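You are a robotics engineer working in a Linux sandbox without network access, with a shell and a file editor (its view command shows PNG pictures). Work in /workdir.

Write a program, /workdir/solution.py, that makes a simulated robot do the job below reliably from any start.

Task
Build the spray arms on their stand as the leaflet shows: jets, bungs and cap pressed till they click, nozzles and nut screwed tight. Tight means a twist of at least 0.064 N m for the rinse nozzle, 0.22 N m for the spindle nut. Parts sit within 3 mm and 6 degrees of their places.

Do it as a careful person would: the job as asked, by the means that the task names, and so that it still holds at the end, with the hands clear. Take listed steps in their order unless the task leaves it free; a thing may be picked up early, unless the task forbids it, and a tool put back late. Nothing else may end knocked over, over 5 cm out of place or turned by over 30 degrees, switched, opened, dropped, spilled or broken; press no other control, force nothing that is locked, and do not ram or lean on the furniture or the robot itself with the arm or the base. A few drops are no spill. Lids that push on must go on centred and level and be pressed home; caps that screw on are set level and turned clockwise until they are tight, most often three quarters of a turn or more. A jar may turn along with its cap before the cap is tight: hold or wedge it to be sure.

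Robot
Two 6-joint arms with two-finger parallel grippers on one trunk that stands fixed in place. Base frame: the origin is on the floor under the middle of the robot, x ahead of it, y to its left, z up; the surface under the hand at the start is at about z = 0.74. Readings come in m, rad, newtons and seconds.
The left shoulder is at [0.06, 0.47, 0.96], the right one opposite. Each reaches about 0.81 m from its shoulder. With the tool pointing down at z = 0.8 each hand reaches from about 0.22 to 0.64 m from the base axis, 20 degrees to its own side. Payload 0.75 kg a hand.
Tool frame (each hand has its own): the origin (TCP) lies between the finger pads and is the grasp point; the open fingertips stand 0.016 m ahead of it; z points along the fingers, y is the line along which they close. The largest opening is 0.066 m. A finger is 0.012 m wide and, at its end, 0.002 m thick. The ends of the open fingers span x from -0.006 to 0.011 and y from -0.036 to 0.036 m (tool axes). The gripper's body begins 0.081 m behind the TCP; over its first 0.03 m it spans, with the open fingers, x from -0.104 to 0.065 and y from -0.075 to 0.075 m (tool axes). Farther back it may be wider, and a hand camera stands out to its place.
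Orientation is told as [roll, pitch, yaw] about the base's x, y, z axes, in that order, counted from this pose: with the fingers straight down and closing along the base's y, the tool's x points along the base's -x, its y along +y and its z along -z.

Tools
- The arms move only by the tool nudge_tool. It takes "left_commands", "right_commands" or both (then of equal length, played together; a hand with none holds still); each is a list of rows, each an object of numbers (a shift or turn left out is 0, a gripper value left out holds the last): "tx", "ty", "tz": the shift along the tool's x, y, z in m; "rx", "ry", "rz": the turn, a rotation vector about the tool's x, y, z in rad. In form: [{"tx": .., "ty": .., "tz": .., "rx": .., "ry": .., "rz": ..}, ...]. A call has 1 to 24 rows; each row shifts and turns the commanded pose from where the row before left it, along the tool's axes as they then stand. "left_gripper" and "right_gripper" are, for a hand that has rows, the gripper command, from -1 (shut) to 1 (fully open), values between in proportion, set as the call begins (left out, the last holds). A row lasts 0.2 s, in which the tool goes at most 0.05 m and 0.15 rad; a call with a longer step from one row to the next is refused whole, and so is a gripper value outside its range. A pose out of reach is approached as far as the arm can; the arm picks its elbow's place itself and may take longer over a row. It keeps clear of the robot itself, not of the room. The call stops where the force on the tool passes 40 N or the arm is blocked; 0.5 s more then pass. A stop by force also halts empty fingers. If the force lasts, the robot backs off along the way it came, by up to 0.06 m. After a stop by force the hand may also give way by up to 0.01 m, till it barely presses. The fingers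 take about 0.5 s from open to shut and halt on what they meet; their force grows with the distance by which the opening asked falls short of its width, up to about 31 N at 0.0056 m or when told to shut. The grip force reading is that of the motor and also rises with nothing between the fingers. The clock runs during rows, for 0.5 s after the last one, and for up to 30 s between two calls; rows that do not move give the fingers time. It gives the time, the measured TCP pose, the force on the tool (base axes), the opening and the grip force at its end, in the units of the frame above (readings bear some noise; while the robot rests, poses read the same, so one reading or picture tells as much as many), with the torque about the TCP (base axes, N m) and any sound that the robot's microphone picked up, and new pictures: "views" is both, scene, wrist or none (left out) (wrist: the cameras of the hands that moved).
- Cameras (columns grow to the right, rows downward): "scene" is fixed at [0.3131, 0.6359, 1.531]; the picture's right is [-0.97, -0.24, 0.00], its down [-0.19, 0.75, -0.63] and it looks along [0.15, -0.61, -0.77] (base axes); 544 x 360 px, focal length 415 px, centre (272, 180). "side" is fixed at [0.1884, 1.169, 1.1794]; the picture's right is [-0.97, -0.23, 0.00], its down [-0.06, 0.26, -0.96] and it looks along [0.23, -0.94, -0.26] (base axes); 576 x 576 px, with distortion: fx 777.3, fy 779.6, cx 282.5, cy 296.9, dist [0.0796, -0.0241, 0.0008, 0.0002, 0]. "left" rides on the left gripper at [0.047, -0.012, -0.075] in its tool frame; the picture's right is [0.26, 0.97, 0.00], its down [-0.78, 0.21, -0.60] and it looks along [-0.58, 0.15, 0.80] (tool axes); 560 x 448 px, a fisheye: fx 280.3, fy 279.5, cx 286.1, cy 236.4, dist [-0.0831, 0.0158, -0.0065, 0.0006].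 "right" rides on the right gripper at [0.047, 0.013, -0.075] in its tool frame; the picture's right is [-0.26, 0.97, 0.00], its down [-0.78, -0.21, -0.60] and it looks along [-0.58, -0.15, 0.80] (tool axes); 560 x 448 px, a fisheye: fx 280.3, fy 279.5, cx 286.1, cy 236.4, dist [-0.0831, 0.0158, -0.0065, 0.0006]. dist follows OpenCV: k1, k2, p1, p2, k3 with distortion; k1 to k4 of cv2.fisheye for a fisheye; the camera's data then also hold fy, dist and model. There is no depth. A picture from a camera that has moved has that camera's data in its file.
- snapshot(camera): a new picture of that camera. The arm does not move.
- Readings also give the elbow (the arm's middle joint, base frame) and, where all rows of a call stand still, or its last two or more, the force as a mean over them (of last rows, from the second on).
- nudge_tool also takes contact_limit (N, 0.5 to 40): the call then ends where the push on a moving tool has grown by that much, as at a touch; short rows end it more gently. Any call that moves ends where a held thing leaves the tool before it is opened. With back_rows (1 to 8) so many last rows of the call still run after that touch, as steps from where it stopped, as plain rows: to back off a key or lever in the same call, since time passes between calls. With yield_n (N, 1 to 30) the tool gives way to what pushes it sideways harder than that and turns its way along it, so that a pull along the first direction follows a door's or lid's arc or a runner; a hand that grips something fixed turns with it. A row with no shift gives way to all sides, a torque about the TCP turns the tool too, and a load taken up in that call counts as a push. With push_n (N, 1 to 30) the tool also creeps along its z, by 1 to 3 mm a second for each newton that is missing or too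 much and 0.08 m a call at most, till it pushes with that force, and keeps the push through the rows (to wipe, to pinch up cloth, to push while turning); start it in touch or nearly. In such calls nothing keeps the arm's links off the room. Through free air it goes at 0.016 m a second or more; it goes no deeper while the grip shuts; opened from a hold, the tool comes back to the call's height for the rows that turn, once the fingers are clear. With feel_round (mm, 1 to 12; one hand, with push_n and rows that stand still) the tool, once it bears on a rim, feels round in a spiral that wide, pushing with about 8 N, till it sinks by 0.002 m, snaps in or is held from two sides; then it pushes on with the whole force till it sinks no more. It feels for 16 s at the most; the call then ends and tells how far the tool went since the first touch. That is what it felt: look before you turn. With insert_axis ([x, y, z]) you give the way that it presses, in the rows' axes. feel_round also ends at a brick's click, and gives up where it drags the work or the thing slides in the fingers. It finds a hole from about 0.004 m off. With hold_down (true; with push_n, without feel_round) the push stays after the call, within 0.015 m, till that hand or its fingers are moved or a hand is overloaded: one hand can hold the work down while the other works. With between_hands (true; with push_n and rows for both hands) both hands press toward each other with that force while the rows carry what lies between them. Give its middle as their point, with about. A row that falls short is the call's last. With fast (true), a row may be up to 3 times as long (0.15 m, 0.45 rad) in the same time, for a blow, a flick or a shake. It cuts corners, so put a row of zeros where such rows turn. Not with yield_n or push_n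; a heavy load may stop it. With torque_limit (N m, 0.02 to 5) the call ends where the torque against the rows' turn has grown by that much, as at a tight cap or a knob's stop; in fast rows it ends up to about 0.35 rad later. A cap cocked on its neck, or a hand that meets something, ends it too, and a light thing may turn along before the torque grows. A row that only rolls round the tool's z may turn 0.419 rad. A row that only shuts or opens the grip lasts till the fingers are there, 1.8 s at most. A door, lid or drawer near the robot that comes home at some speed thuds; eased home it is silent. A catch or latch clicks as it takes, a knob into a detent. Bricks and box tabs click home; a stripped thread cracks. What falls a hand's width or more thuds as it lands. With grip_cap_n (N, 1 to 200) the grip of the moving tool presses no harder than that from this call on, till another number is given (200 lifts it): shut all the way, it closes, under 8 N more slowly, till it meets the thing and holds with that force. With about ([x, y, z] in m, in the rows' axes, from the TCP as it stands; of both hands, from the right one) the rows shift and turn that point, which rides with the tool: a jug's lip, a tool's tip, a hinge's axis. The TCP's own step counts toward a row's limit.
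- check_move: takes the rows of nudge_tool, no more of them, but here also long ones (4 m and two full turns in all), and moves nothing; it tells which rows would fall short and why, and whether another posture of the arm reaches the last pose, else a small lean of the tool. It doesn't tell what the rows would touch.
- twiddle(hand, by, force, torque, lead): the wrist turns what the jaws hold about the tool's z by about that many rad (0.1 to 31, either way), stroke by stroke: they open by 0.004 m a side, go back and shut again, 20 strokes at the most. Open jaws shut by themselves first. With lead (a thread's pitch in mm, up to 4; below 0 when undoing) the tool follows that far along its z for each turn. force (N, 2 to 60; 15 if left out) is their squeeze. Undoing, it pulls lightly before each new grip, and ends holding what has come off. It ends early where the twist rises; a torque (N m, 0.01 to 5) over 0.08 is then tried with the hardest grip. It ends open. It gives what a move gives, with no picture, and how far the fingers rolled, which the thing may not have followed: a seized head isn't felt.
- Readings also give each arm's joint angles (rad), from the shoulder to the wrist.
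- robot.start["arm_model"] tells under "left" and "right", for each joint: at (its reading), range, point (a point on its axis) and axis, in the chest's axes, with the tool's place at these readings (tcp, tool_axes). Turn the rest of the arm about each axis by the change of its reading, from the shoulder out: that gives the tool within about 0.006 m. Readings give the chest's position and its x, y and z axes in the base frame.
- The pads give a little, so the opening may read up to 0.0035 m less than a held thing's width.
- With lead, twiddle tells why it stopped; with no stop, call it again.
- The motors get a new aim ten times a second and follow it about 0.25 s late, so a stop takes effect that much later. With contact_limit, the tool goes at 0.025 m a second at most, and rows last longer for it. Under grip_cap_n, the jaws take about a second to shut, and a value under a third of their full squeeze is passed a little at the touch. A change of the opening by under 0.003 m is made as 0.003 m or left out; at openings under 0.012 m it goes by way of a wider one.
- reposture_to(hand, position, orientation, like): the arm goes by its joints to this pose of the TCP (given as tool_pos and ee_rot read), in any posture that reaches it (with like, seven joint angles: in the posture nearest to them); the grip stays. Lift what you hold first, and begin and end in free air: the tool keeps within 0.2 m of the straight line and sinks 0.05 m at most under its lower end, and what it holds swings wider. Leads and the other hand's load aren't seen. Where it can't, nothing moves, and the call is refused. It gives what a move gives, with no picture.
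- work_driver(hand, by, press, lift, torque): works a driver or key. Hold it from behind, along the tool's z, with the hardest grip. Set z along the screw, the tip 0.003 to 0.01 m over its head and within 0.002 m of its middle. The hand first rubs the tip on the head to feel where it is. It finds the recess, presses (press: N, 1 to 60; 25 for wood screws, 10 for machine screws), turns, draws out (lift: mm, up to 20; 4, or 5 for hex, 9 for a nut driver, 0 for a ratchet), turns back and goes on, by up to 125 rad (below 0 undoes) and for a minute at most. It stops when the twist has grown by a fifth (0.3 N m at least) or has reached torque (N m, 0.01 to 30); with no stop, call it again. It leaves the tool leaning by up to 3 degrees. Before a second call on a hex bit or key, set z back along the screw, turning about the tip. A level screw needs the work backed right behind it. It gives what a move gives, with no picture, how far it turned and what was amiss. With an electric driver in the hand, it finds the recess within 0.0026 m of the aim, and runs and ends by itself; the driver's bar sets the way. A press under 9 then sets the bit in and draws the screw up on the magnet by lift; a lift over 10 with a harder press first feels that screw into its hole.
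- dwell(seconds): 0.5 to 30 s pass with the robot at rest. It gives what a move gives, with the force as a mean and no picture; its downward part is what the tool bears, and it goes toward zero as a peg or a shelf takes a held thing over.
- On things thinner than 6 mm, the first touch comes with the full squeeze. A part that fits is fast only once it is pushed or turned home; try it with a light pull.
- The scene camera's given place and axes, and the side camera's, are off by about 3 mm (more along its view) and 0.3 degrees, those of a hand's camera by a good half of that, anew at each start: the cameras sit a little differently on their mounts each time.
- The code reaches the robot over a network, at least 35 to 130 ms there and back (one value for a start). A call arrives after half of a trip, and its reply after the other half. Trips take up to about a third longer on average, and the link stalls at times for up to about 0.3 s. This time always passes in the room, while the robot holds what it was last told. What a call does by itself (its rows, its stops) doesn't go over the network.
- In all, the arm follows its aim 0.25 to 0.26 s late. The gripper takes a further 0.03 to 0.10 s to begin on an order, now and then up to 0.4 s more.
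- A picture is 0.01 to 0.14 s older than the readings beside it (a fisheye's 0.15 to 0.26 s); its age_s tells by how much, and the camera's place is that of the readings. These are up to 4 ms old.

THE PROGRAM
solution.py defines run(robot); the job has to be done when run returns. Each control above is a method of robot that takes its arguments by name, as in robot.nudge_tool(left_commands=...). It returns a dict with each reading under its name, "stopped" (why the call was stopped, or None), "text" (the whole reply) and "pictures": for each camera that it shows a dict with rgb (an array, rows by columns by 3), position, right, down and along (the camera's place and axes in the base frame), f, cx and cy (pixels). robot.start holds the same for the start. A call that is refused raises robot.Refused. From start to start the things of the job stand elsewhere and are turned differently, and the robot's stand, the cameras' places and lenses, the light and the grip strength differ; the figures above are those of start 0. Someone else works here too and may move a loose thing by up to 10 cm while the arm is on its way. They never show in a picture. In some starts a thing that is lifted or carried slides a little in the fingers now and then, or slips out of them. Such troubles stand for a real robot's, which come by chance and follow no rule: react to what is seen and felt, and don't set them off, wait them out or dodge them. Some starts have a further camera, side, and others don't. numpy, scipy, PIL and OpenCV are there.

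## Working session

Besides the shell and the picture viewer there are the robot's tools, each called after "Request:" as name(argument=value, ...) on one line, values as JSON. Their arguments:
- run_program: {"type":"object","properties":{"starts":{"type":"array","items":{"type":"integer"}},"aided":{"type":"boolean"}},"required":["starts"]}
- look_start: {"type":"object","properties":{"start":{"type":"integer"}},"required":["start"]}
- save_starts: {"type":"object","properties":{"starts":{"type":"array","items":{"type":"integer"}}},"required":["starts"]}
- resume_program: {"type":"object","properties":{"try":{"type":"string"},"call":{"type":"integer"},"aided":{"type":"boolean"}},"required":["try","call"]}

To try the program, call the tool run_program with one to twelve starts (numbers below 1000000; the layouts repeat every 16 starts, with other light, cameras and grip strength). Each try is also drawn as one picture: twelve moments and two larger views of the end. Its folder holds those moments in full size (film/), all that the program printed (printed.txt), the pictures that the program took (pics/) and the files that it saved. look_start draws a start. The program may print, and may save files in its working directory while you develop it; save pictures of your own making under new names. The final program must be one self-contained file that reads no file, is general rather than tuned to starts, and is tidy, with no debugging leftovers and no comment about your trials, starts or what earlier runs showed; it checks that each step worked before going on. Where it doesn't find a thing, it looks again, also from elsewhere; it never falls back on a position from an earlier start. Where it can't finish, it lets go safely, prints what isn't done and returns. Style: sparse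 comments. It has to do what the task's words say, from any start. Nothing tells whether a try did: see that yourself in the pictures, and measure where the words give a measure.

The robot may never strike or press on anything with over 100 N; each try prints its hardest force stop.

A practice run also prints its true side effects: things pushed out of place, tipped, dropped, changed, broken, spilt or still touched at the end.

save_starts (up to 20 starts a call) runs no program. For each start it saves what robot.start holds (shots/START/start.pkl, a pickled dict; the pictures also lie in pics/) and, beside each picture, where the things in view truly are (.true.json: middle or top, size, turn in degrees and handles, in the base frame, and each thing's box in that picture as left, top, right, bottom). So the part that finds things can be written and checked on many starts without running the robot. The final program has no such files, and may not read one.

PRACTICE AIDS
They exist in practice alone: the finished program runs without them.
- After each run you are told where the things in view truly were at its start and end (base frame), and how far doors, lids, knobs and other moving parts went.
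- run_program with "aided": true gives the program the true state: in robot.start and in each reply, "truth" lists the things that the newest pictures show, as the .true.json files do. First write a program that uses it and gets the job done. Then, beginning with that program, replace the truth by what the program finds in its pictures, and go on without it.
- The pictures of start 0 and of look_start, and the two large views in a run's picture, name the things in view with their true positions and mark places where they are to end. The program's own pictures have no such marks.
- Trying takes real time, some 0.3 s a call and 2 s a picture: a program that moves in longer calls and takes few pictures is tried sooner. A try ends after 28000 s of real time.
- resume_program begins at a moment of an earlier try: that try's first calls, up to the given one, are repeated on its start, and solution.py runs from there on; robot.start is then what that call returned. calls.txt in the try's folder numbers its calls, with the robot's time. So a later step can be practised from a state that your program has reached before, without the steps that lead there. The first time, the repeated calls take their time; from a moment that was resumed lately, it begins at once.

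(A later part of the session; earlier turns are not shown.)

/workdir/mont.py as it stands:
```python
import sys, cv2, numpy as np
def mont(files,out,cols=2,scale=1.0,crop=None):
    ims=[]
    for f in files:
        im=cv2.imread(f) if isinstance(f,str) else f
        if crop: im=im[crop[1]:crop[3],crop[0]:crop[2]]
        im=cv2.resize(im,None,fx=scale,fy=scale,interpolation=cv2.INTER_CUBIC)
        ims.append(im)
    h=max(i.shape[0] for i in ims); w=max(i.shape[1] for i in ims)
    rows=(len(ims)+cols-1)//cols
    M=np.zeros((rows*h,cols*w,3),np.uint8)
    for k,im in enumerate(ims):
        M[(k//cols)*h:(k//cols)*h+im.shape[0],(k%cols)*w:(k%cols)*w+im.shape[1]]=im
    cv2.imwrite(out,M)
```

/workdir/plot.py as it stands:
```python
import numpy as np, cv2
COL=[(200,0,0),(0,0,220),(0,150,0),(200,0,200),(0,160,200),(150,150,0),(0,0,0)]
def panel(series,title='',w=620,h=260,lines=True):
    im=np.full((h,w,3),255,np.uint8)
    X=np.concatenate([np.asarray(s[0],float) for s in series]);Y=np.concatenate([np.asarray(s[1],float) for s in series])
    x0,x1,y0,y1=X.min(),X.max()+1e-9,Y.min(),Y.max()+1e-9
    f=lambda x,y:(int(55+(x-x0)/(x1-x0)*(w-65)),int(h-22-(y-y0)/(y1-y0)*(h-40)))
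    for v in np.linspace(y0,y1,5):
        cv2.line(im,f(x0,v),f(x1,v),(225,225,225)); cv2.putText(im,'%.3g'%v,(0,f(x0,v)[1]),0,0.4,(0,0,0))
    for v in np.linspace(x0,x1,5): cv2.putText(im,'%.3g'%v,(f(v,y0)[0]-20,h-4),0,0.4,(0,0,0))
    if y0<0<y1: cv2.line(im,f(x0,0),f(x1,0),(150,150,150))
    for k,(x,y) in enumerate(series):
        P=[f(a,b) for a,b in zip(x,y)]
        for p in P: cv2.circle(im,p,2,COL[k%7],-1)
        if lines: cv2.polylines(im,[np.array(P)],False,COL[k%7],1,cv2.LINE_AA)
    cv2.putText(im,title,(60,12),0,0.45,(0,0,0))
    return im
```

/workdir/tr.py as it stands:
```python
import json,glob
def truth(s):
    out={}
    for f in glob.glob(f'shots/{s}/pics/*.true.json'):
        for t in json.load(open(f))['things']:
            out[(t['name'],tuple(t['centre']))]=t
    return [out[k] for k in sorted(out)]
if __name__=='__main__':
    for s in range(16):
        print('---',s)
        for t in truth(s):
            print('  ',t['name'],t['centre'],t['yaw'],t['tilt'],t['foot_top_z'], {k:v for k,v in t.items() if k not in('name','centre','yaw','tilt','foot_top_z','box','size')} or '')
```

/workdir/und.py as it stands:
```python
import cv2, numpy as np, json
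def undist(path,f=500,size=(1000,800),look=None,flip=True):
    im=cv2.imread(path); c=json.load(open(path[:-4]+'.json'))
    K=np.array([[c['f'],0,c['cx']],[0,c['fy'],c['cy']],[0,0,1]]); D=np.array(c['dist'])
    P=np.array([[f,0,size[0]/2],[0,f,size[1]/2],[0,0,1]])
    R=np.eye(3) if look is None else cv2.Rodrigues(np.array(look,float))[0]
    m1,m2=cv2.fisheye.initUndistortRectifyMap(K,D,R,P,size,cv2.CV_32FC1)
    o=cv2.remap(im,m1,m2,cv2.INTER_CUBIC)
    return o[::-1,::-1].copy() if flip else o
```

View /workdir/v/a.png

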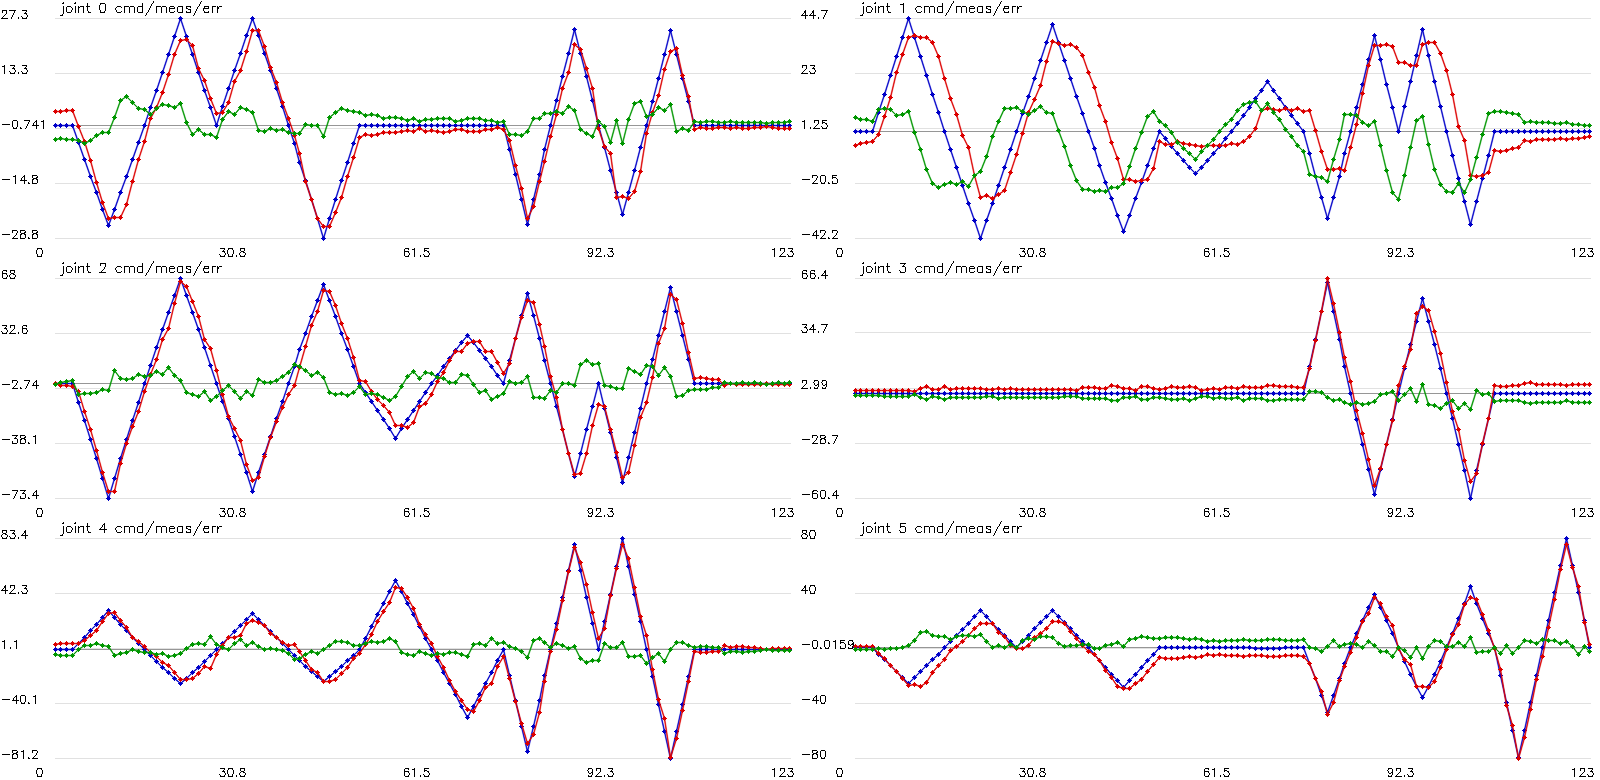

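```bash
cd /workdir; cat > solution.py <<'E'
import numpy as np, cv2, pickle
from scipy.spatial.transform import Rotation as Rot
R0=np.diag([-1.,1,-1])
def rot(rpy): return Rot.from_euler('xyz',rpy).as_matrix()@R0
def rv(v): return Rot.from_rotvec(v).as_matrix()
def pose(az,tilt,yaw):
    return rv(np.array([np.sin(az),-np.cos(az),0])*tilt)@rv([0,0,yaw])@R0
def run(robot):
    st=dict(robot.start)
    cmd={h:(np.array(st[h+'_tool_pos']),rot(st[h+'_ee_rot'])) for h in ('left','right')}
    log=[]
    def go(hand,p,Rg,views=None,hold=2,step=0.04,**k):
        P,R=cmd[hand]
        d=np.array(p)-P; w=Rot.from_matrix(R.T@Rg).as_rotvec()
        n=int(max(1,np.ceil(np.linalg.norm(d)/step),np.ceil(np.linalg.norm(w)/0.14)))
        rows=[]
        for i in range(n):
            Ri=R@Rot.from_rotvec(w*i/n).as_matrix()
            t=Ri.T@d/n
            rows.append(dict(zip(('tx','ty','tz','rx','ry','rz'),map(float,[*t,*(w/n)]))))
        rows+=[{}]*hold
        kw={hand+'_commands':rows,**k}
        if views: kw['views']=views
        r=robot.nudge_tool(**kw); st.update(r)
        cmd[hand]=(np.array(p,float),Rg)
        log.append(dict(hand=hand,p=np.array(p,float),R=Rg,r=r))
        print(hand,'goal',np.round(p,4),'->',r[hand+'_tool_pos'],r[hand+'_ee_rot'],r['stopped'],r[hand+'_contact_force'],r[hand+'_grip_width'])
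        return r
    S=np.array([t['centre'] for t in st['truth'] if 'stand' in t['name']][0])
    rng=np.random.default_rng(1)
    go('left',[0.25,0.35,1.0],R0); go('right',[0.25,-0.35,1.0],R0)
    for h,sg in (('right',-1),('left',1)):
        sh=np.array([0.06,0.47*sg,0.96]); az0=np.arctan2(S[1]-sh[1],S[0]-sh[0])
        n=0
        while n<26:
            p=np.array([S[0]+rng.uniform(-0.16,0.05),S[1]+rng.uniform(-0.13,0.13),rng.uniform(0.895,0.96)])
            yaw=az0*0.7+rng.uniform(-1,1)*1.0
            R=pose(yaw+rng.uniform(-0.6,0.6),rng.uniform(-0.3,0.5),yaw)
            if np.linalg.norm(p-0.2*R[:,2]-sh)>0.575: continue
            c=p+R@[0.047,0,-0.075]; a=R@[-0.58,0.15*sg,0.8]; d=S-[0,0,0.03]-c
            if d@a/np.linalg.norm(d)<0.85: continue
            go(h,p,R,'wrist' if n%6 else 'both'); n+=1
        for g in (0.5,0,-0.5,-0.8,-1,1):
            go(h,[0.3,sg*0.2,0.95],R0,'wrist',hold=4,**{h+'_gripper':g})
        go(h,[0.25,sg*0.35,1.0],R0)
    pickle.dump((robot.start,log),open('log.pkl','wb'))
E
```

```text
(no output)
```

Request:
run_program(starts=[0,2,9], aided=true)

```text
start 0: the program ran to its end; ended at 146 s after 68 calls; force stops 0; side effects: none; picture: runs/005_start0/film.png
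truly, at the start (base frame, m): spindle stand middle [0.46, -0.044, 0.801], turned -90.0 degrees; wide wash arm middle [0.446, 0.291, 0.753], turned 0.0 degrees; narrow rinse arm middle [0.44, -0.387, 0.751], turned 0.0 degrees; bearing ring middle [0.44, -0.268, 0.755], turned 90.0 degrees; bearing ring middle [0.44, -0.322, 0.755], turned 90.0 degrees; spacer sleeve middle [0.366, -0.335, 0.754], turned 13.0 degrees; wash jet middle [0.333, 0.218, 0.751], turned -66.0 degrees; wash jet middle [0.371, 0.179, 0.756], turned 90.0 degrees; wash jet middle [0.4, 0.249, 0.751], turned -153.0 degrees; wash jet middle [0.421, 0.179, 0.756], turned 90.0 degrees; wash jet middle [0.45, 0.223, 0.751], turned -123.0 degrees; wash jet middle [0.471, 0.179, 0.756], turned 90.0 degrees; end bung middle [0.508, 0.24, 0.754], turned -103.0 degrees; end bung middle [0.524, 0.112, 0.75], turned 56.0 degrees; rinse nozzle middle [0.284, -0.188, 0.75], turned 81.0 degrees; rinse nozzle middle [0.385, -0.449, 0.749], turned -178.0 degrees
truly, at the end (base frame, m): spindle stand middle [0.46, -0.044, 0.801], turned -90.0 degrees; wide wash arm middle [0.446, 0.291, 0.753], turned 0.0 degrees; narrow rinse arm middle [0.44, -0.387, 0.751], turned 0.0 degrees; bearing ring middle [0.44, -0.268, 0.755], turned 90.0 degrees; bearing ring middle [0.44, -0.322, 0.755], turned 90.0 degrees; spacer sleeve middle [0.366, -0.335, 0.754], turned 13.0 degrees; wash jet middle [0.333, 0.218, 0.751], turned -66.0 degrees; wash jet middle [0.371, 0.179, 0.756], turned 90.0 degrees; wash jet middle [0.4, 0.249, 0.751], turned -153.0 degrees; wash jet middle [0.421, 0.179, 0.756], turned 90.0 degrees; wash jet middle [0.45, 0.223, 0.751], turned -123.0 degrees; wash jet middle [0.471, 0.179, 0.756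], turned 90.0 degrees; end bung middle [0.508, 0.24, 0.754], turned -103.0 degrees; end bung middle [0.524, 0.112, 0.75], turned 56.0 degrees; rinse nozzle middle [0.284, -0.188, 0.75], turned 81.0 degrees; rinse nozzle middle [0.385, -0.449, 0.749], turned -178.0 degrees
one [-2.8, 4.0, -0.6] 0.0661
left goal [0.3968 0.005  0.9511] -> [0.3969, 0.0062, 0.9443] [0.075, -0.28, -0.864] None [0.6, -0.4, -1.9] 0.0661
left goal [ 0.4141 -0.0116  0.9328] -> [0.4135, -0.0125, 0.9335] [0.046, -0.3, -1.503] None [-2.5, 2.7, -0.2] 0.0661
left goal [ 0.3298 -0.0193  0.9482] -> [0.3295, -0.0223, 0.937] [0.237, -0.393, -1.305] None [2.2, -4.3, -0.9] 0.0661
left goal [0.3945 0.0663 0.8996] -> [0.3932, 0.0649, 0.8894] [0.23, -0.342, -1.363] None [2.3, -3.9, -2.0] 0.0661
left goal [0.3555 0.0772 0.9208] -> [0.3527, 0.0771, 0.908] [-0.03, -0.246, -1.215] None [0.1, -0.8, -2.3] 0.0661
left goal [ 0.3012 -0.041   0.9422] -> [0.3, -0.0412, 0.9434] [0.106, -0.394, -0.143] None [-1.7, 4.8, -1.9] 0.0661
left goal [0.3082 0.0257 0.9106] -> [0.3075, 0.0241, 0.903] [0.052, -0.482, -0.985] None [1.5, -4.2, -0.1] 0.0661
left goal [ 0.4143 -0.0028  0.9025] -> [0.4137, -0.0004, 0.9043] [0.195, -0.295, -1.413] None [-2.9, 3.3, -0.6] 0.0661
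left goal [ 0.3023 -0.0078  0.9101] -> [0.3041, -0.0091, 0.9104] [0.019, 0.042, 0.274] None [-0.8, 1.2, 0.4] 0.0661
left goal [0.3813 0.055  0.9167] -> [0.3804, 0.0544, 0.905] [0.002, 0.065, -0.707] None [0.8, -1.5, -0.9] 0.0661
left goal [ 0.3954 -0.0177  0.9014] -> [0.3935, -0.0176, 0.9029] [0.11, -0.183, -1.07] None [-2.5, 3.9, -0.1] 0.0661
left goal [0.4004 0.0654 0.9115] -> [0.4004, 0.0635, 0.9025] [0.227, -0.334, -1.217] None [3.2, -3.4, -0.8] 0.0661
left goal [0.3832 0.0603 0.896 ] -> [0.3823, 0.0591, 0.8973] [-0.054, 0.159, -1.038] None [-3.8, 5.1, -1.3] 0.0661
left goal [ 0.3706 -0.0479  0.908 ] -> [0.37, -0.0475, 0.8944] [0.208, -0.369, -1.15] None [2.2, -5.2, -1.1] 0.0661
left goal [ 0.3862 -0.0389  0.9195] -> [0.3852, -0.0387, 0.9199] [0.075, -0.321, -0.688] None [-2.7, 6.3, -0.2] 0.0661
left goal [0.3  0.2  0.95] -> [0.3006, 0.1978, 0.9464] [0.004, 0.003, -0.005] None [2.0, -3.0, 0.0] 0.0502
left goal [0.3  0.2  0.95] -> [0.2993, 0.1986, 0.9469] [0.005, 0.009, 0.0] None [2.1, -2.4, -0.9] 0.0331
left goal [0.3  0.2  0.95] -> [0.2991, 0.1987, 0.9469] [0.004, 0.01, 0.0] None [1.5, -1.9, -0.4] 0.0171
left goal [0.3  0.2  0.95] -> [0.2995, 0.1985, 0.9469] [0.002, 0.007, 0.0] None [1.8, -2.3, -0.1] 0.0061
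left goal [0.3  0.2  0.95] -> [0.299, 0.1991, 0.9469] [0.005, 0.009, 0.0] None [1.1, -0.8, -0.9] 0.0
left goal [0.3  0.2  0.95] -> [0.2993, 0.1987, 0.947] [0.002, 0.007, 0.0] None [1.9, -1.7, 0.4] 0.0661
left goal [0.25 0.35 1.  ] -> [0.2493, 0.3458, 0.9981] [-0.009, -0.005, -0.002] None [3.1, -1.0, 0.8] 0.0661

start 2: the program ran to its end; ended at 153 s after 68 calls; force stops 0; side effects: none; picture: runs/005_start2/film.png
truly, at the start (base frame, m): spindle stand middle [0.465, 0.033, 0.801], turned -95.0 degrees; wide wash arm middle [0.44, 0.332, 0.753], turned 0.0 degrees; narrow rinse arm middle [0.44, -0.337, 0.751], turned 0.0 degrees; bearing ring middle [0.44, -0.218, 0.755], turned 90.0 degrees; bearing ring middle [0.44, -0.272, 0.755], turned 90.0 degrees; spacer sleeve middle [0.5, -0.218, 0.754], turned 90.0 degrees; wash jet middle [0.365, 0.265, 0.756], turned 90.0 degrees; wash jet middle [0.365, 0.22, 0.756], turned 90.0 degrees; wash jet middle [0.415, 0.394, 0.747], turned -167.0 degrees; wash jet middle [0.415, 0.22, 0.756], turned 90.0 degrees; wash jet middle [0.437, 0.264, 0.751], turned -62.0 degrees; wash jet middle [0.465, 0.22, 0.756], turned 90.0 degrees; end bung middle [0.52, 0.265, 0.756], turned 90.0 degrees; end bung middle [0.625, 0.13, 0.75], turned -89.0 degrees; rinse nozzle middle [0.334, -0.14, 0.75], turned 38.0 degrees; rinse nozzle middle [0.413, -0.16, 0.749], turned 2.0 degrees
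truly, at the end (base frame, m): spindle stand middle [0.465, 0.033, 0.801], turned -95.0 degrees; wide wash arm middle [0.44, 0.332, 0.753], turned 0.0 degrees; narrow rinse arm middle [0.44, -0.337, 0.751], turned 0.0 degrees; bearing ring middle [0.44, -0.218, 0.755], turned 90.0 degrees; bearing ring middle [0.44, -0.272, 0.755], turned 90.0 degrees; spacer sleeve middle [0.5, -0.218, 0.754], turned 90.0 degrees; wash jet middle [0.365, 0.265, 0.756], turned 90.0 degrees; wash jet middle [0.365, 0.22, 0.756], turned 90.0 degrees; wash jet middle [0.415, 0.394, 0.747], turned -167.0 degrees; wash jet middle [0.415, 0.22, 0.756], turned 90.0 degrees; wash jet middle [0.437, 0.264, 0.751], turned -62.0 degrees; wash jet middle [0.465, 0.22, 0.756], turned 90.0 degrees; end bung middle [0.52, 0.265, 0.756], turned 90.0 degrees; end bung middle [0.625, 0.13, 0.75], turned -89.0 degrees; rinse nozzle middle [0.334, -0.14, 0.75], turned 38.0 degrees; rinse nozzle middle [0.413, -0.16, 0.749], turned 2.0 degrees
0.0965, 0.9186] [-0.154, -0.316, -1.473] None [-2.5, 2.8, 0.0] 0.066
left goal [0.3062 0.036  0.9422] -> [0.3063, 0.0371, 0.9425] [0.102, -0.396, -0.082] None [-0.7, 4.1, -1.1] 0.066
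left goal [0.4638 0.1427 0.922 ] -> [0.4624, 0.144, 0.9234] [0.024, 0.056, -1.504] None [-3.9, 4.0, -1.5] 0.066
left goal [0.3471 0.0715 0.9123] -> [0.3454, 0.0705, 0.9145] [0.047, 0.278, -1.19] None [-3.8, 5.1, -1.5] 0.066
left goal [0.404  0.0818 0.917 ] -> [0.4049, 0.0813, 0.9067] [-0.009, 0.063, 0.272] None [4.3, -4.8, 0.6] 0.066
left goal [0.3132 0.1027 0.9106] -> [0.3147, 0.1027, 0.906] [0.053, -0.485, -0.916] None [1.8, -2.6, -0.4] 0.066
left goal [0.3679 0.0248 0.9358] -> [0.3667, 0.0247, 0.9389] [-0.061, -0.168, -0.204] None [-3.2, 4.4, -0.7] 0.066
left goal [0.4193 0.0742 0.9025] -> [0.4195, 0.0746, 0.8928] [0.189, -0.279, -1.349] None [3.4, -4.4, -0.5] 0.066
left goal [0.3073 0.0692 0.9101] -> [0.3093, 0.0698, 0.9085] [0.016, 0.044, 0.339] None [0.2, 0.0, -0.7] 0.066
left goal [0.3863 0.132  0.9167] -> [0.3852, 0.132, 0.9127] [-0.003, 0.052, -0.649] None [-0.6, -0.2, 0.1] 0.066
left goal [0.4004 0.0593 0.9014] -> [0.3995, 0.0601, 0.9027] [0.115, -0.192, -1.01] None [-2.0, 2.6, 0.2] 0.066
left goal [0.3816 0.0374 0.9454] -> [0.3814, 0.0369, 0.9478] [-0.024, 0.065, -0.009] None [-3.9, 4.7, -1.6] 0.066
left goal [0.355  0.069  0.9293] -> [0.3565, 0.0688, 0.9196] [0.019, 0.063, -0.438] None [3.3, -5.4, 0.2] 0.066
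left goal [0.4054 0.1424 0.9115] -> [0.4065, 0.142, 0.9055] [0.23, -0.339, -1.152] None [2.7, -2.7, -0.6] 0.066
left goal [0.3728 0.0608 0.9114] -> [0.3733, 0.0624, 0.9135] [-0.025, 0.068, -0.466] None [-3.6, 4.4, -1.3] 0.066
left goal [0.4043 0.0528 0.9186] -> [0.4054, 0.0525, 0.9078] [-0.077, -0.117, -1.119] None [3.6, -3.6, 0.1] 0.066
left goal [0.3  0.2  0.95] -> [0.3014, 0.1979, 0.9464] [-0.002, 0.004, -0.002] None [2.5, -2.3, -0.2] 0.0499
left goal [0.3  0.2  0.95] -> [0.3011, 0.1989, 0.9465] [0.0, 0.006, -0.004] None [1.6, -2.5, -0.1] 0.0329
left goal [0.3  0.2  0.95] -> [0.2993, 0.2006, 0.9463] [0.003, 0.009, 0.004] None [0.0, -0.1, -1.5] 0.0161
left goal [0.3  0.2  0.95] -> [0.2996, 0.2004, 0.9464] [0.002, 0.007, 0.004] None [2.3, -2.1, -1.1] 0.006
left goal [0.3  0.2  0.95] -> [0.3, 0.1999, 0.9465] [0.0, 0.005, 0.004] None [2.2, -2.3, 0.2] 0.0
left goal [0.3  0.2  0.95] -> [0.2999, 0.2001, 0.9466] [0.0, 0.005, 0.002] None [2.0, -1.8, -0.3] 0.066
left goal [0.25 0.35 1.  ] -> [0.2512, 0.3491, 1.0009] [-0.014, -0.007, 0.004] None [2.1, -2.1, 0.7] 0.066

start 9: the program ran to its end; ended at 144 s after 68 calls; force stops 0; side effects: none; picture: runs/005_start9/film.png
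truly, at the start (base frame, m): spindle stand middle [0.493, -0.007, 0.801], turned 9.0 degrees; wide wash arm middle [0.44, 0.332, 0.753], turned 0.0 degrees; narrow rinse arm middle [0.434, -0.34, 0.751], turned -1.0 degrees; bearing ring middle [0.435, -0.221, 0.755], turned 89.0 degrees; bearing ring middle [0.435, -0.275, 0.755], turned 89.0 degrees; spacer sleeve middle [0.504, -0.165, 0.75], turned -171.0 degrees; wash jet middle [0.467, 0.394, 0.747], turned 14.0 degrees; wash jet middle [0.365, 0.22, 0.756], turned 90.0 degrees; wash jet middle [0.415, 0.265, 0.756], turned 90.0 degrees; wash jet middle [0.415, 0.22, 0.756], turned 90.0 degrees; wash jet middle [0.463, 0.292, 0.751], turned 8.0 degrees; wash jet middle [0.465, 0.22, 0.756], turned 90.0 degrees; end bung middle [0.52, 0.265, 0.756], turned 90.0 degrees; end bung middle [0.527, 0.193, 0.754], turned -164.0 degrees; rinse nozzle middle [0.401, -0.421, 0.75], turned 157.0 degrees; rinse nozzle middle [0.395, -0.161, 0.75], turned -148.0 degrees
truly, at the end (base frame, m): spindle stand middle [0.493, -0.007, 0.801], turned 9.0 degrees; wide wash arm middle [0.44, 0.332, 0.753], turned 0.0 degrees; narrow rinse arm middle [0.434, -0.34, 0.751], turned -1.0 degrees; bearing ring middle [0.435, -0.221, 0.755], turned 89.0 degrees; bearing ring middle [0.435, -0.275, 0.755], turned 89.0 degrees; spacer sleeve middle [0.504, -0.165, 0.75], turned -171.0 degrees; wash jet middle [0.467, 0.394, 0.747], turned 14.0 degrees; wash jet middle [0.365, 0.22, 0.756], turned 90.0 degrees; wash jet middle [0.415, 0.265, 0.756], turned 90.0 degrees; wash jet middle [0.415, 0.22, 0.756], turned 90.0 degrees; wash jet middle [0.463, 0.292, 0.751], turned 8.0 degrees; wash jet middle [0.465, 0.22, 0.756], turned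 90.0 degrees; end bung middle [0.52, 0.265, 0.756], turned 90.0 degrees; end bung middle [0.527, 0.193, 0.754], turned -164.0 degrees; rinse nozzle middle [0.401, -0.421, 0.75], turned 157.0 degrees; rinse nozzle middle [0.395, -0.161, 0.75], turned -148.0 degrees
297, -1.442] None [-3.0, 3.4, 0.0] 0.0659
left goal [0.3628 0.0177 0.9482] -> [0.3616, 0.0154, 0.938] [0.237, -0.398, -1.251] None [1.3, -4.1, -0.8] 0.0659
left goal [0.4275 0.1033 0.8996] -> [0.4295, 0.1034, 0.8956] [0.236, -0.353, -1.305] None [1.5, -2.3, -0.5] 0.0659
left goal [0.3885 0.1142 0.9208] -> [0.3867, 0.1145, 0.9115] [-0.035, -0.253, -1.157] None [0.3, -0.7, -1.4] 0.0659
left goal [0.3556 0.0541 0.9172] -> [0.356, 0.0563, 0.9178] [-0.147, -0.309, -1.478] None [-2.4, 2.7, -0.9] 0.0659
left goal [ 0.3342 -0.004   0.9422] -> [0.3349, -0.0024, 0.9436] [0.11, -0.396, -0.084] None [-1.5, 3.7, -0.3] 0.0659
left goal [0.3412 0.0627 0.9106] -> [0.3408, 0.063, 0.9029] [0.058, -0.477, -0.932] None [2.8, -3.2, -0.4] 0.0659
left goal [0.4473 0.0342 0.9025] -> [0.4469, 0.0358, 0.9033] [0.196, -0.297, -1.36] None [-2.5, 3.8, 0.3] 0.0659
left goal [0.3353 0.0292 0.9101] -> [0.337, 0.0298, 0.9102] [0.021, 0.04, 0.326] None [1.1, -2.3, 0.5] 0.0659
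left goal [0.4143 0.092  0.9167] -> [0.4133, 0.0923, 0.9124] [0.0, 0.052, -0.651] None [-2.3, 2.2, -0.5] 0.0659
left goal [0.4284 0.0193 0.9014] -> [0.4275, 0.0211, 0.9041] [0.115, -0.189, -1.023] None [-2.1, 3.0, -0.3] 0.0659
left goal [0.4334 0.1024 0.9115] -> [0.4341, 0.1022, 0.9032] [0.23, -0.331, -1.16] None [2.3, -2.4, -0.5] 0.0659
left goal [0.4162 0.0973 0.896 ] -> [0.4168, 0.0975, 0.8987] [-0.049, 0.161, -0.983] None [-3.0, 3.9, 0.1] 0.0659
left goal [ 0.4036 -0.0109  0.908 ] -> [0.4033, -0.0097, 0.8959] [0.21, -0.37, -1.1] None [3.0, -4.9, -0.4] 0.0659
left goal [ 0.4192 -0.0019  0.9195] -> [0.4184, -0.001, 0.9217] [0.079, -0.323, -0.637] None [-3.5, 4.2, 0.2] 0.0659
left goal [0.4513 0.0553 0.9564] -> [0.4521, 0.0567, 0.9424] [-0.012, -0.278, -1.103] None [1.0, -1.8, -1.3] 0.0659
left goal [0.3  0.2  0.95] -> [0.3022, 0.2004, 0.9464] [0.005, -0.003, -0.003] None [2.0, -2.6, -0.3] 0.0499
left goal [0.3  0.2  0.95] -> [0.3016, 0.2011, 0.9463] [0.007, 0.0, -0.004] None [0.9, -2.0, -0.3] 0.0331
left goal [0.3  0.2  0.95] -> [0.3006, 0.2004, 0.9465] [0.005, 0.003, -0.001] None [1.7, -1.9, -0.3] 0.016
left goal [0.3  0.2  0.95] -> [0.3007, 0.2007, 0.9466] [0.007, 0.002, -0.002] None [1.3, -1.2, -0.7] 0.0059
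left goal [0.3  0.2  0.95] -> [0.2998, 0.2002, 0.9468] [0.003, 0.005, 0.0] None [2.1, -1.1, 0.5] 0.0
left goal [0.3  0.2  0.95] -> [0.3002, 0.2005, 0.9467] [0.004, 0.002, 0.0] None [1.0, -2.6, -0.2] 0.0655
left goal [0.25 0.35 1.  ] -> [0.2509, 0.351, 0.9993] [-0.007, -0.009, 0.0] None [2.2, -1.5, 1.3] 0.0655
```

```bash
cd /workdir; ls -la runs/*/log.pkl; df -h . | tail -1
```

```text
-rw-r--r-- 1 agent agent   945030 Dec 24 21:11 runs/004_start0/log.pkl
-rw-r--r-- 1 agent agent 57478186 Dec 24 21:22 runs/005_start0/log.pkl
-rw-r--r-- 1 agent agent 57478115 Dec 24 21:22 runs/005_start2/log.pkl
-rw-r--r-- 1 agent agent 57478136 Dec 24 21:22 runs/005_start9/log.pkl
/dev/vda        252G  1.7G   80G   3% /
```

```bash
cd /workdir
python3 -c "
import pickle,cv2,numpy as np
from mont import *
st,L=pickle.load(open('runs/005_start0/log.pkl','rb'))
ims=[l['r']['pictures'][l['hand']]['rgb'][:,:,::-1] for l in L if l['r'].get('pictures')]
mont(ims[:12],'v/a.png',4,0.85)
"
```

```text
(no output)
```

View /workdir/v/a.png

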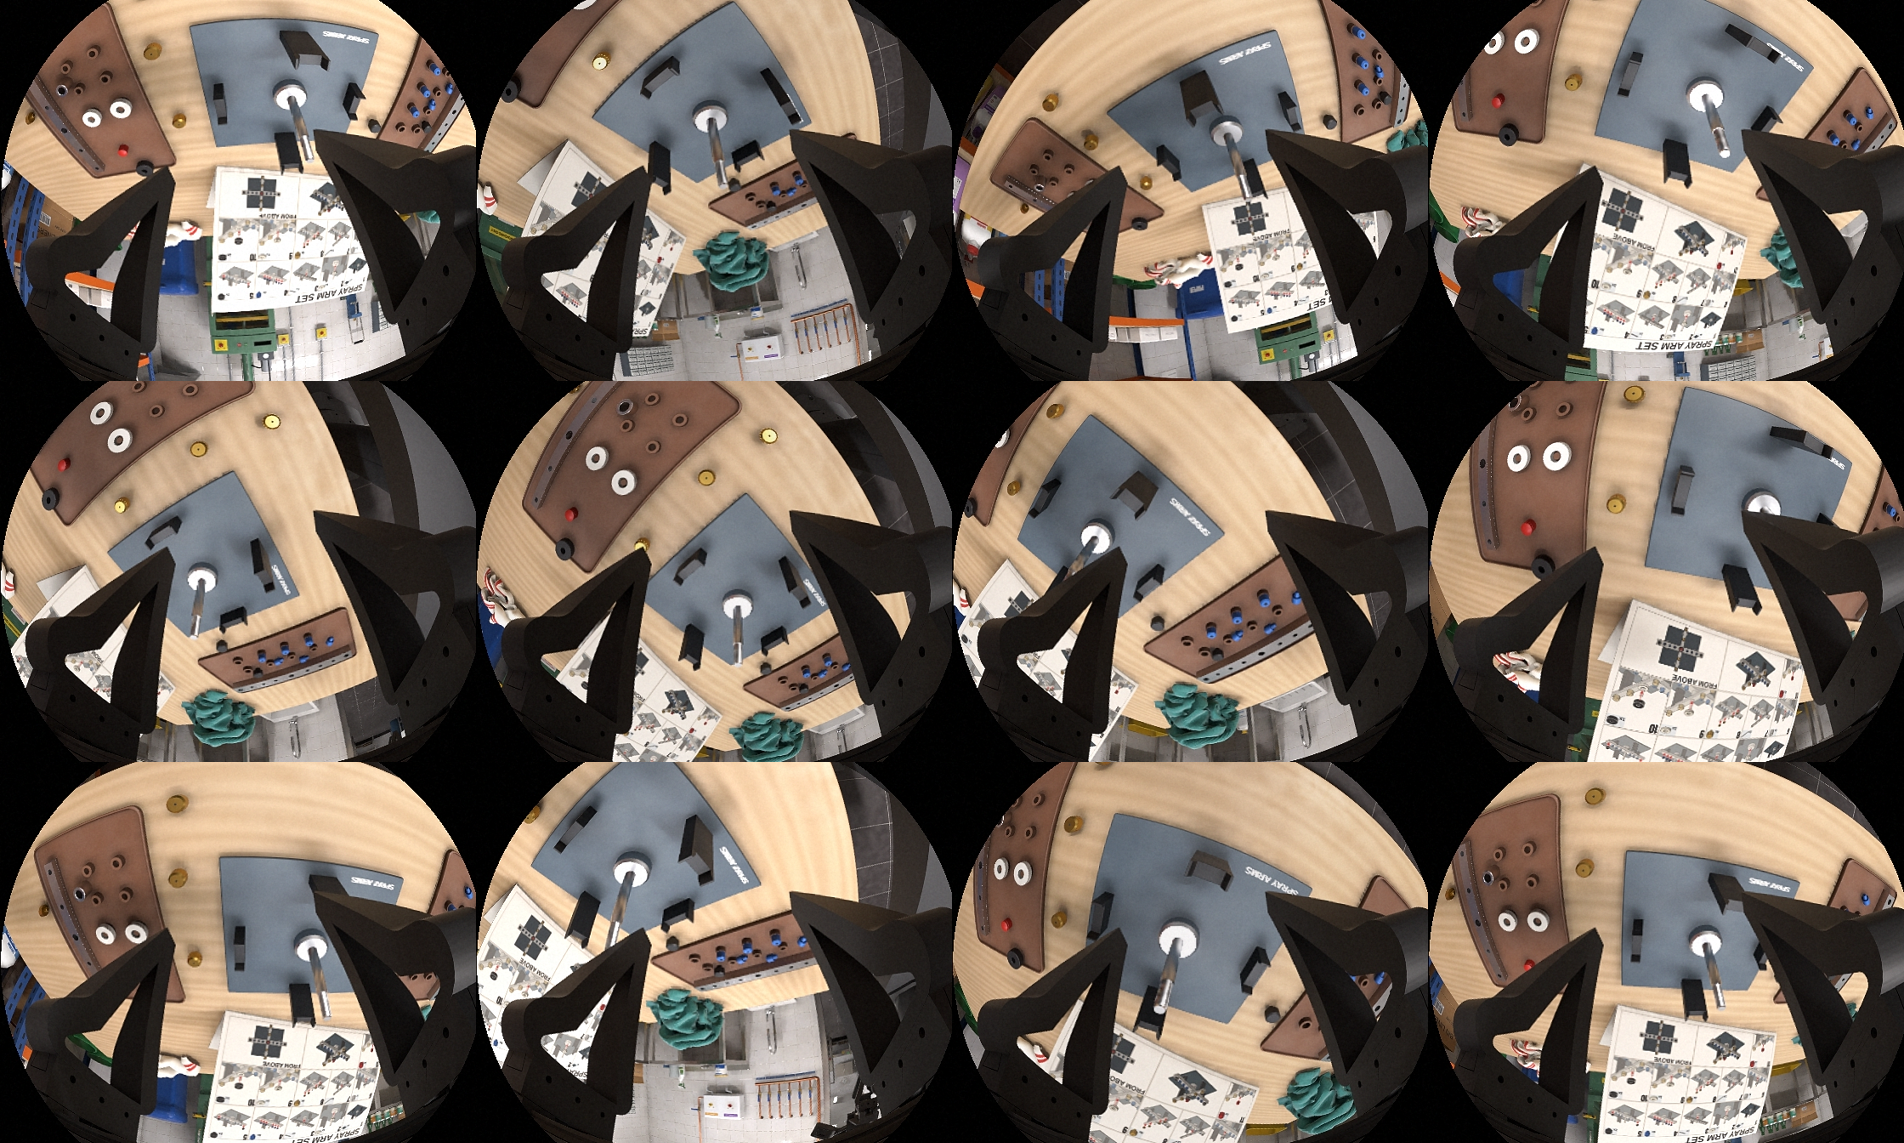

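```bash
cd /workdir; cat > zoom.py <<'E'
import cv2,numpy as np
def zoom(im,box,s,gamma=1.0,grid=20):
    x0,y0,x1,y1=box
    c=im[y0:y1,x0:x1]
    if gamma!=1: c=(255*(c/255.)**gamma).astype(np.uint8)
    c=cv2.resize(np.ascontiguousarray(c),None,fx=s,fy=s,interpolation=cv2.INTER_CUBIC)
    if grid:
        for x in range(-(-x0//grid)*grid,x1,grid):
            X=int((x-x0+.5)*s); cv2.line(c,(X,0),(X,8),(0,255,0)); cv2.putText(c,str(x),(X-12,20),0,0.38,(0,255,0))
            for y in range(-(-y0//grid)*grid,y1,grid): cv2.circle(c,(X,int((y-y0+.5)*s)),1,(0,255,0),-1)
        for y in range(-(-y0//grid)*grid,y1,grid):
            Y=int((y-y0+.5)*s); cv2.line(c,(0,Y),(8,Y),(0,255,0)); cv2.putText(c,str(y),(10,Y+4),0,0.38,(0,255,0))
    return c
E
python3 -c "
import pickle,cv2,numpy as np
from mont import *; from zoom import *
st,L=pickle.load(open('runs/005_start0/log.pkl','rb'))
S=[l for l in L if l['r'].get('pictures') and l['hand']=='right'][-6:]
print([l['r']['right_grip_width'] for l in S])
ims=[zoom(S[k]['r']['pictures']['right']['rgb'][:,:,::-1],(0,120,560,448),1.7,0.5,40) for k in (5,1,2,4)]
mont(ims,'v/a.png',2)
"
```

```text
[0.0502, 0.0331, 0.0171, 0.0061, 0.0, 0.0657]
```

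View /workdir/v/a.png

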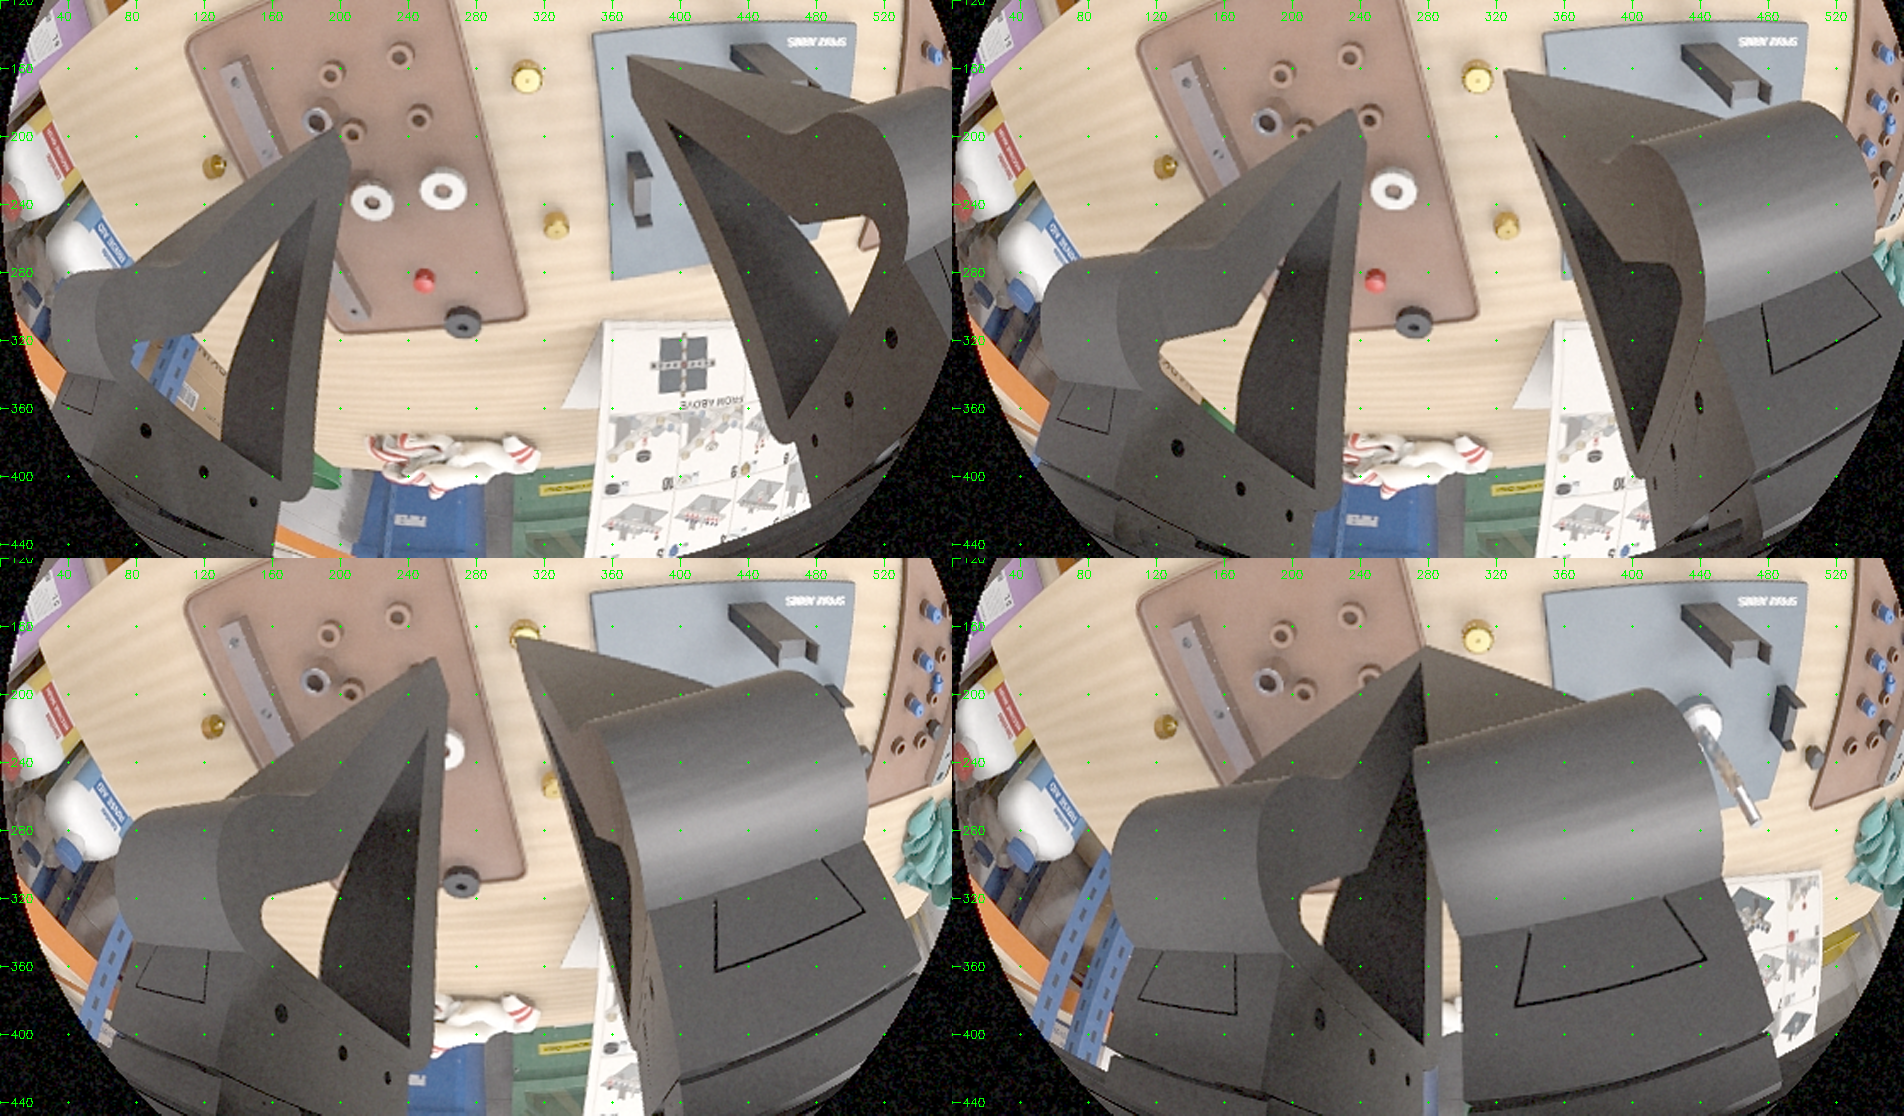

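```bash
cd /workdir; cat > fing.py <<'E'
import pickle,cv2,numpy as np
from kin import *
np.set_printoptions(precision=4,suppress=True,linewidth=200)
st,L=pickle.load(open('runs/005_start0/log.pkl','rb'))
for h in ('left','right'):
  for l in [l for l in L if l['r'].get('pictures') and l['hand']==h][-3:]:
    r=l['r'];p=r['pictures'][h];R=rot(r[h+'_ee_rot']);Rc=np.array([p['right'],p['down'],p['along']]).T
    print(h,R.T@(p['position']-r[h+'_tool_pos']),(R.T@Rc).T.ravel())
Rc=R.T@Rc; c=R.T@(p['position']-r[h+'_tool_pos'])
K=np.array([[p['f'],0,p['cx']],[0,p['fy'],p['cy']],[0,0,1]])
def ray(u,v):
    x=cv2.fisheye.undistortPoints(np.array([[[u,v]]],float),K,p['dist'])[0,0]; d=Rc@np.r_[x,1]; return d/np.linalg.norm(d)
def tri(obs):
    A=[];b=[]
    for w,sg,u,v in obs:
        d=ray(u,v); M=np.eye(3)-np.outer(d,d); S=np.diag([1,sg,1]); A.append(M@S); b.append(M@(c-[0,sg*w/2,0]))
    x,res=np.linalg.lstsq(np.vstack(A),np.concatenate(b),rcond=None)[:2]; return x*1e3,np.sqrt(res/len(obs))*1e3
W=[.0657,.0331,.0171,0]
print('tip up',tri([(W[0],1,370,152),(W[1],1,326,161),(W[2],1,303,166),(W[3],1,279,171)]))
print('tip up L',tri([(W[0],-1,197,194),(W[1],-1,236,183),(W[2],-1,256,178),(W[3],-1,279,171)]))
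print('tip low',tri([(W[0],1,372,177),(W[0],-1,206,213),(W[1],-1,244,203),(W[2],-1,263,199)]))
print('base low',tri([(W[0],-1,181,408),(W[1],-1,229,412),(W[2],-1,255,410),(W[0],1,455,374)]))
print('kn in1',tri([(W[0],1,463,199),(W[1],1,382,216),(W[2],1,340,219)]))
print('kn out sq',tri([(W[2],1,508,286),(W[3],1,453,307)]))
print('kn in sq',tri([(W[2],1,381,327),(W[3],1,299,343),(W[1],1,443,309),(W[0],1,533,274)]))
for n,w,sg,pts in (('R inner',W[0],1,[(370,152),(372,177),(410,262),(455,374),(463,199),(490,185),(520,205),(533,240),(533,274)]),('L inner',W[0],-1,[(197,194),(206,213),(190,300),(181,408),(160,222),(120,255),(85,277),(62,290),(56,320),(68,343)])):
    print(n)
    for u,v in pts:
        d=ray(u,v); print('  ',u,v,(c+d*(sg*w/2-c[1])/d[1])*1e3)
E
python3 fing.py
```

```text
left [ 0.0477 -0.0129 -0.0755] [ 0.2558  0.9667  0.0005 -0.7765  0.2059 -0.5954 -0.5756  0.1519  0.8035]
left [ 0.0474 -0.0129 -0.0756] [ 0.2559  0.9666  0.0008 -0.7767  0.2062 -0.5952 -0.5754  0.1517  0.8036]
left [ 0.0474 -0.0128 -0.0755] [ 0.2556  0.9668  0.0004 -0.7768  0.2056 -0.5952 -0.5755  0.1519  0.8036]
right [ 0.0481  0.0119 -0.0759] [-0.256   0.9667  0.0015 -0.7761 -0.2046 -0.5965 -0.5763 -0.1539  0.8027]
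right [ 0.0482  0.0119 -0.0759] [-0.2559  0.9667  0.0011 -0.7764 -0.205  -0.596  -0.5759 -0.1534  0.803 ]
right [ 0.0478  0.0121 -0.0756] [-0.2568  0.9665  0.0012 -0.7766 -0.2057 -0.5955 -0.5753 -0.1539  0.8033]
tip up (array([11.2688, -0.2673, 14.4287]), array([0.1296]))
tip up L (array([10.489 ,  0.5659, 16.133 ]), array([0.18]))
tip low (array([ 2.1894, -0.3074, 14.1709]), array([0.5988]))
base low (array([-21.2697,   6.0738, -54.3607]), array([0.3176]))
kn in1 (array([ 20.9551,   5.3685, -37.5615]), array([0.5706]))
kn out sq (array([ 23.3516,  23.9481, -60.545 ]), array([0.0279]))
kn in sq (array([ 21.7269,   6.8298, -59.4304]), array([0.241]))
R inner
   370 152 [10.7505 32.85   15.9036]
   372 177 [-0.6699 32.85   18.4712]
   410 262 [ -7.27    32.85   -22.9033]
   455 374 [ -5.9471  32.85   -59.2407]
   463 199 [ 26.366   32.85   -45.6961]
   490 185 [ 32.0856  32.85   -52.0254]
   520 205 [ 33.0776  32.85   -58.1749]
   533 240 [ 31.0899  32.85   -61.5877]
   533 274 [ 28.      32.85   -63.4234]
L inner
   197 194 [ 11.0392 -32.85    14.9589]
   206 213 [  2.0163 -32.85    15.115 ]
   190 300 [ -5.8254 -32.85   -23.1031]
   181 408 [-13.0555 -32.85   -56.9996]
   160 222 [ 18.4589 -32.85   -14.9542]
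   120 255 [ 23.6605 -32.85   -35.6222]
   85 277 [ 28.269  -32.85   -47.6627]
   62 290 [ 31.148  -32.85   -54.1256]
   56 320 [ 29.3313 -32.85   -59.6461]
   68 343 [ 25.0711 -32.85   -61.3513]
```

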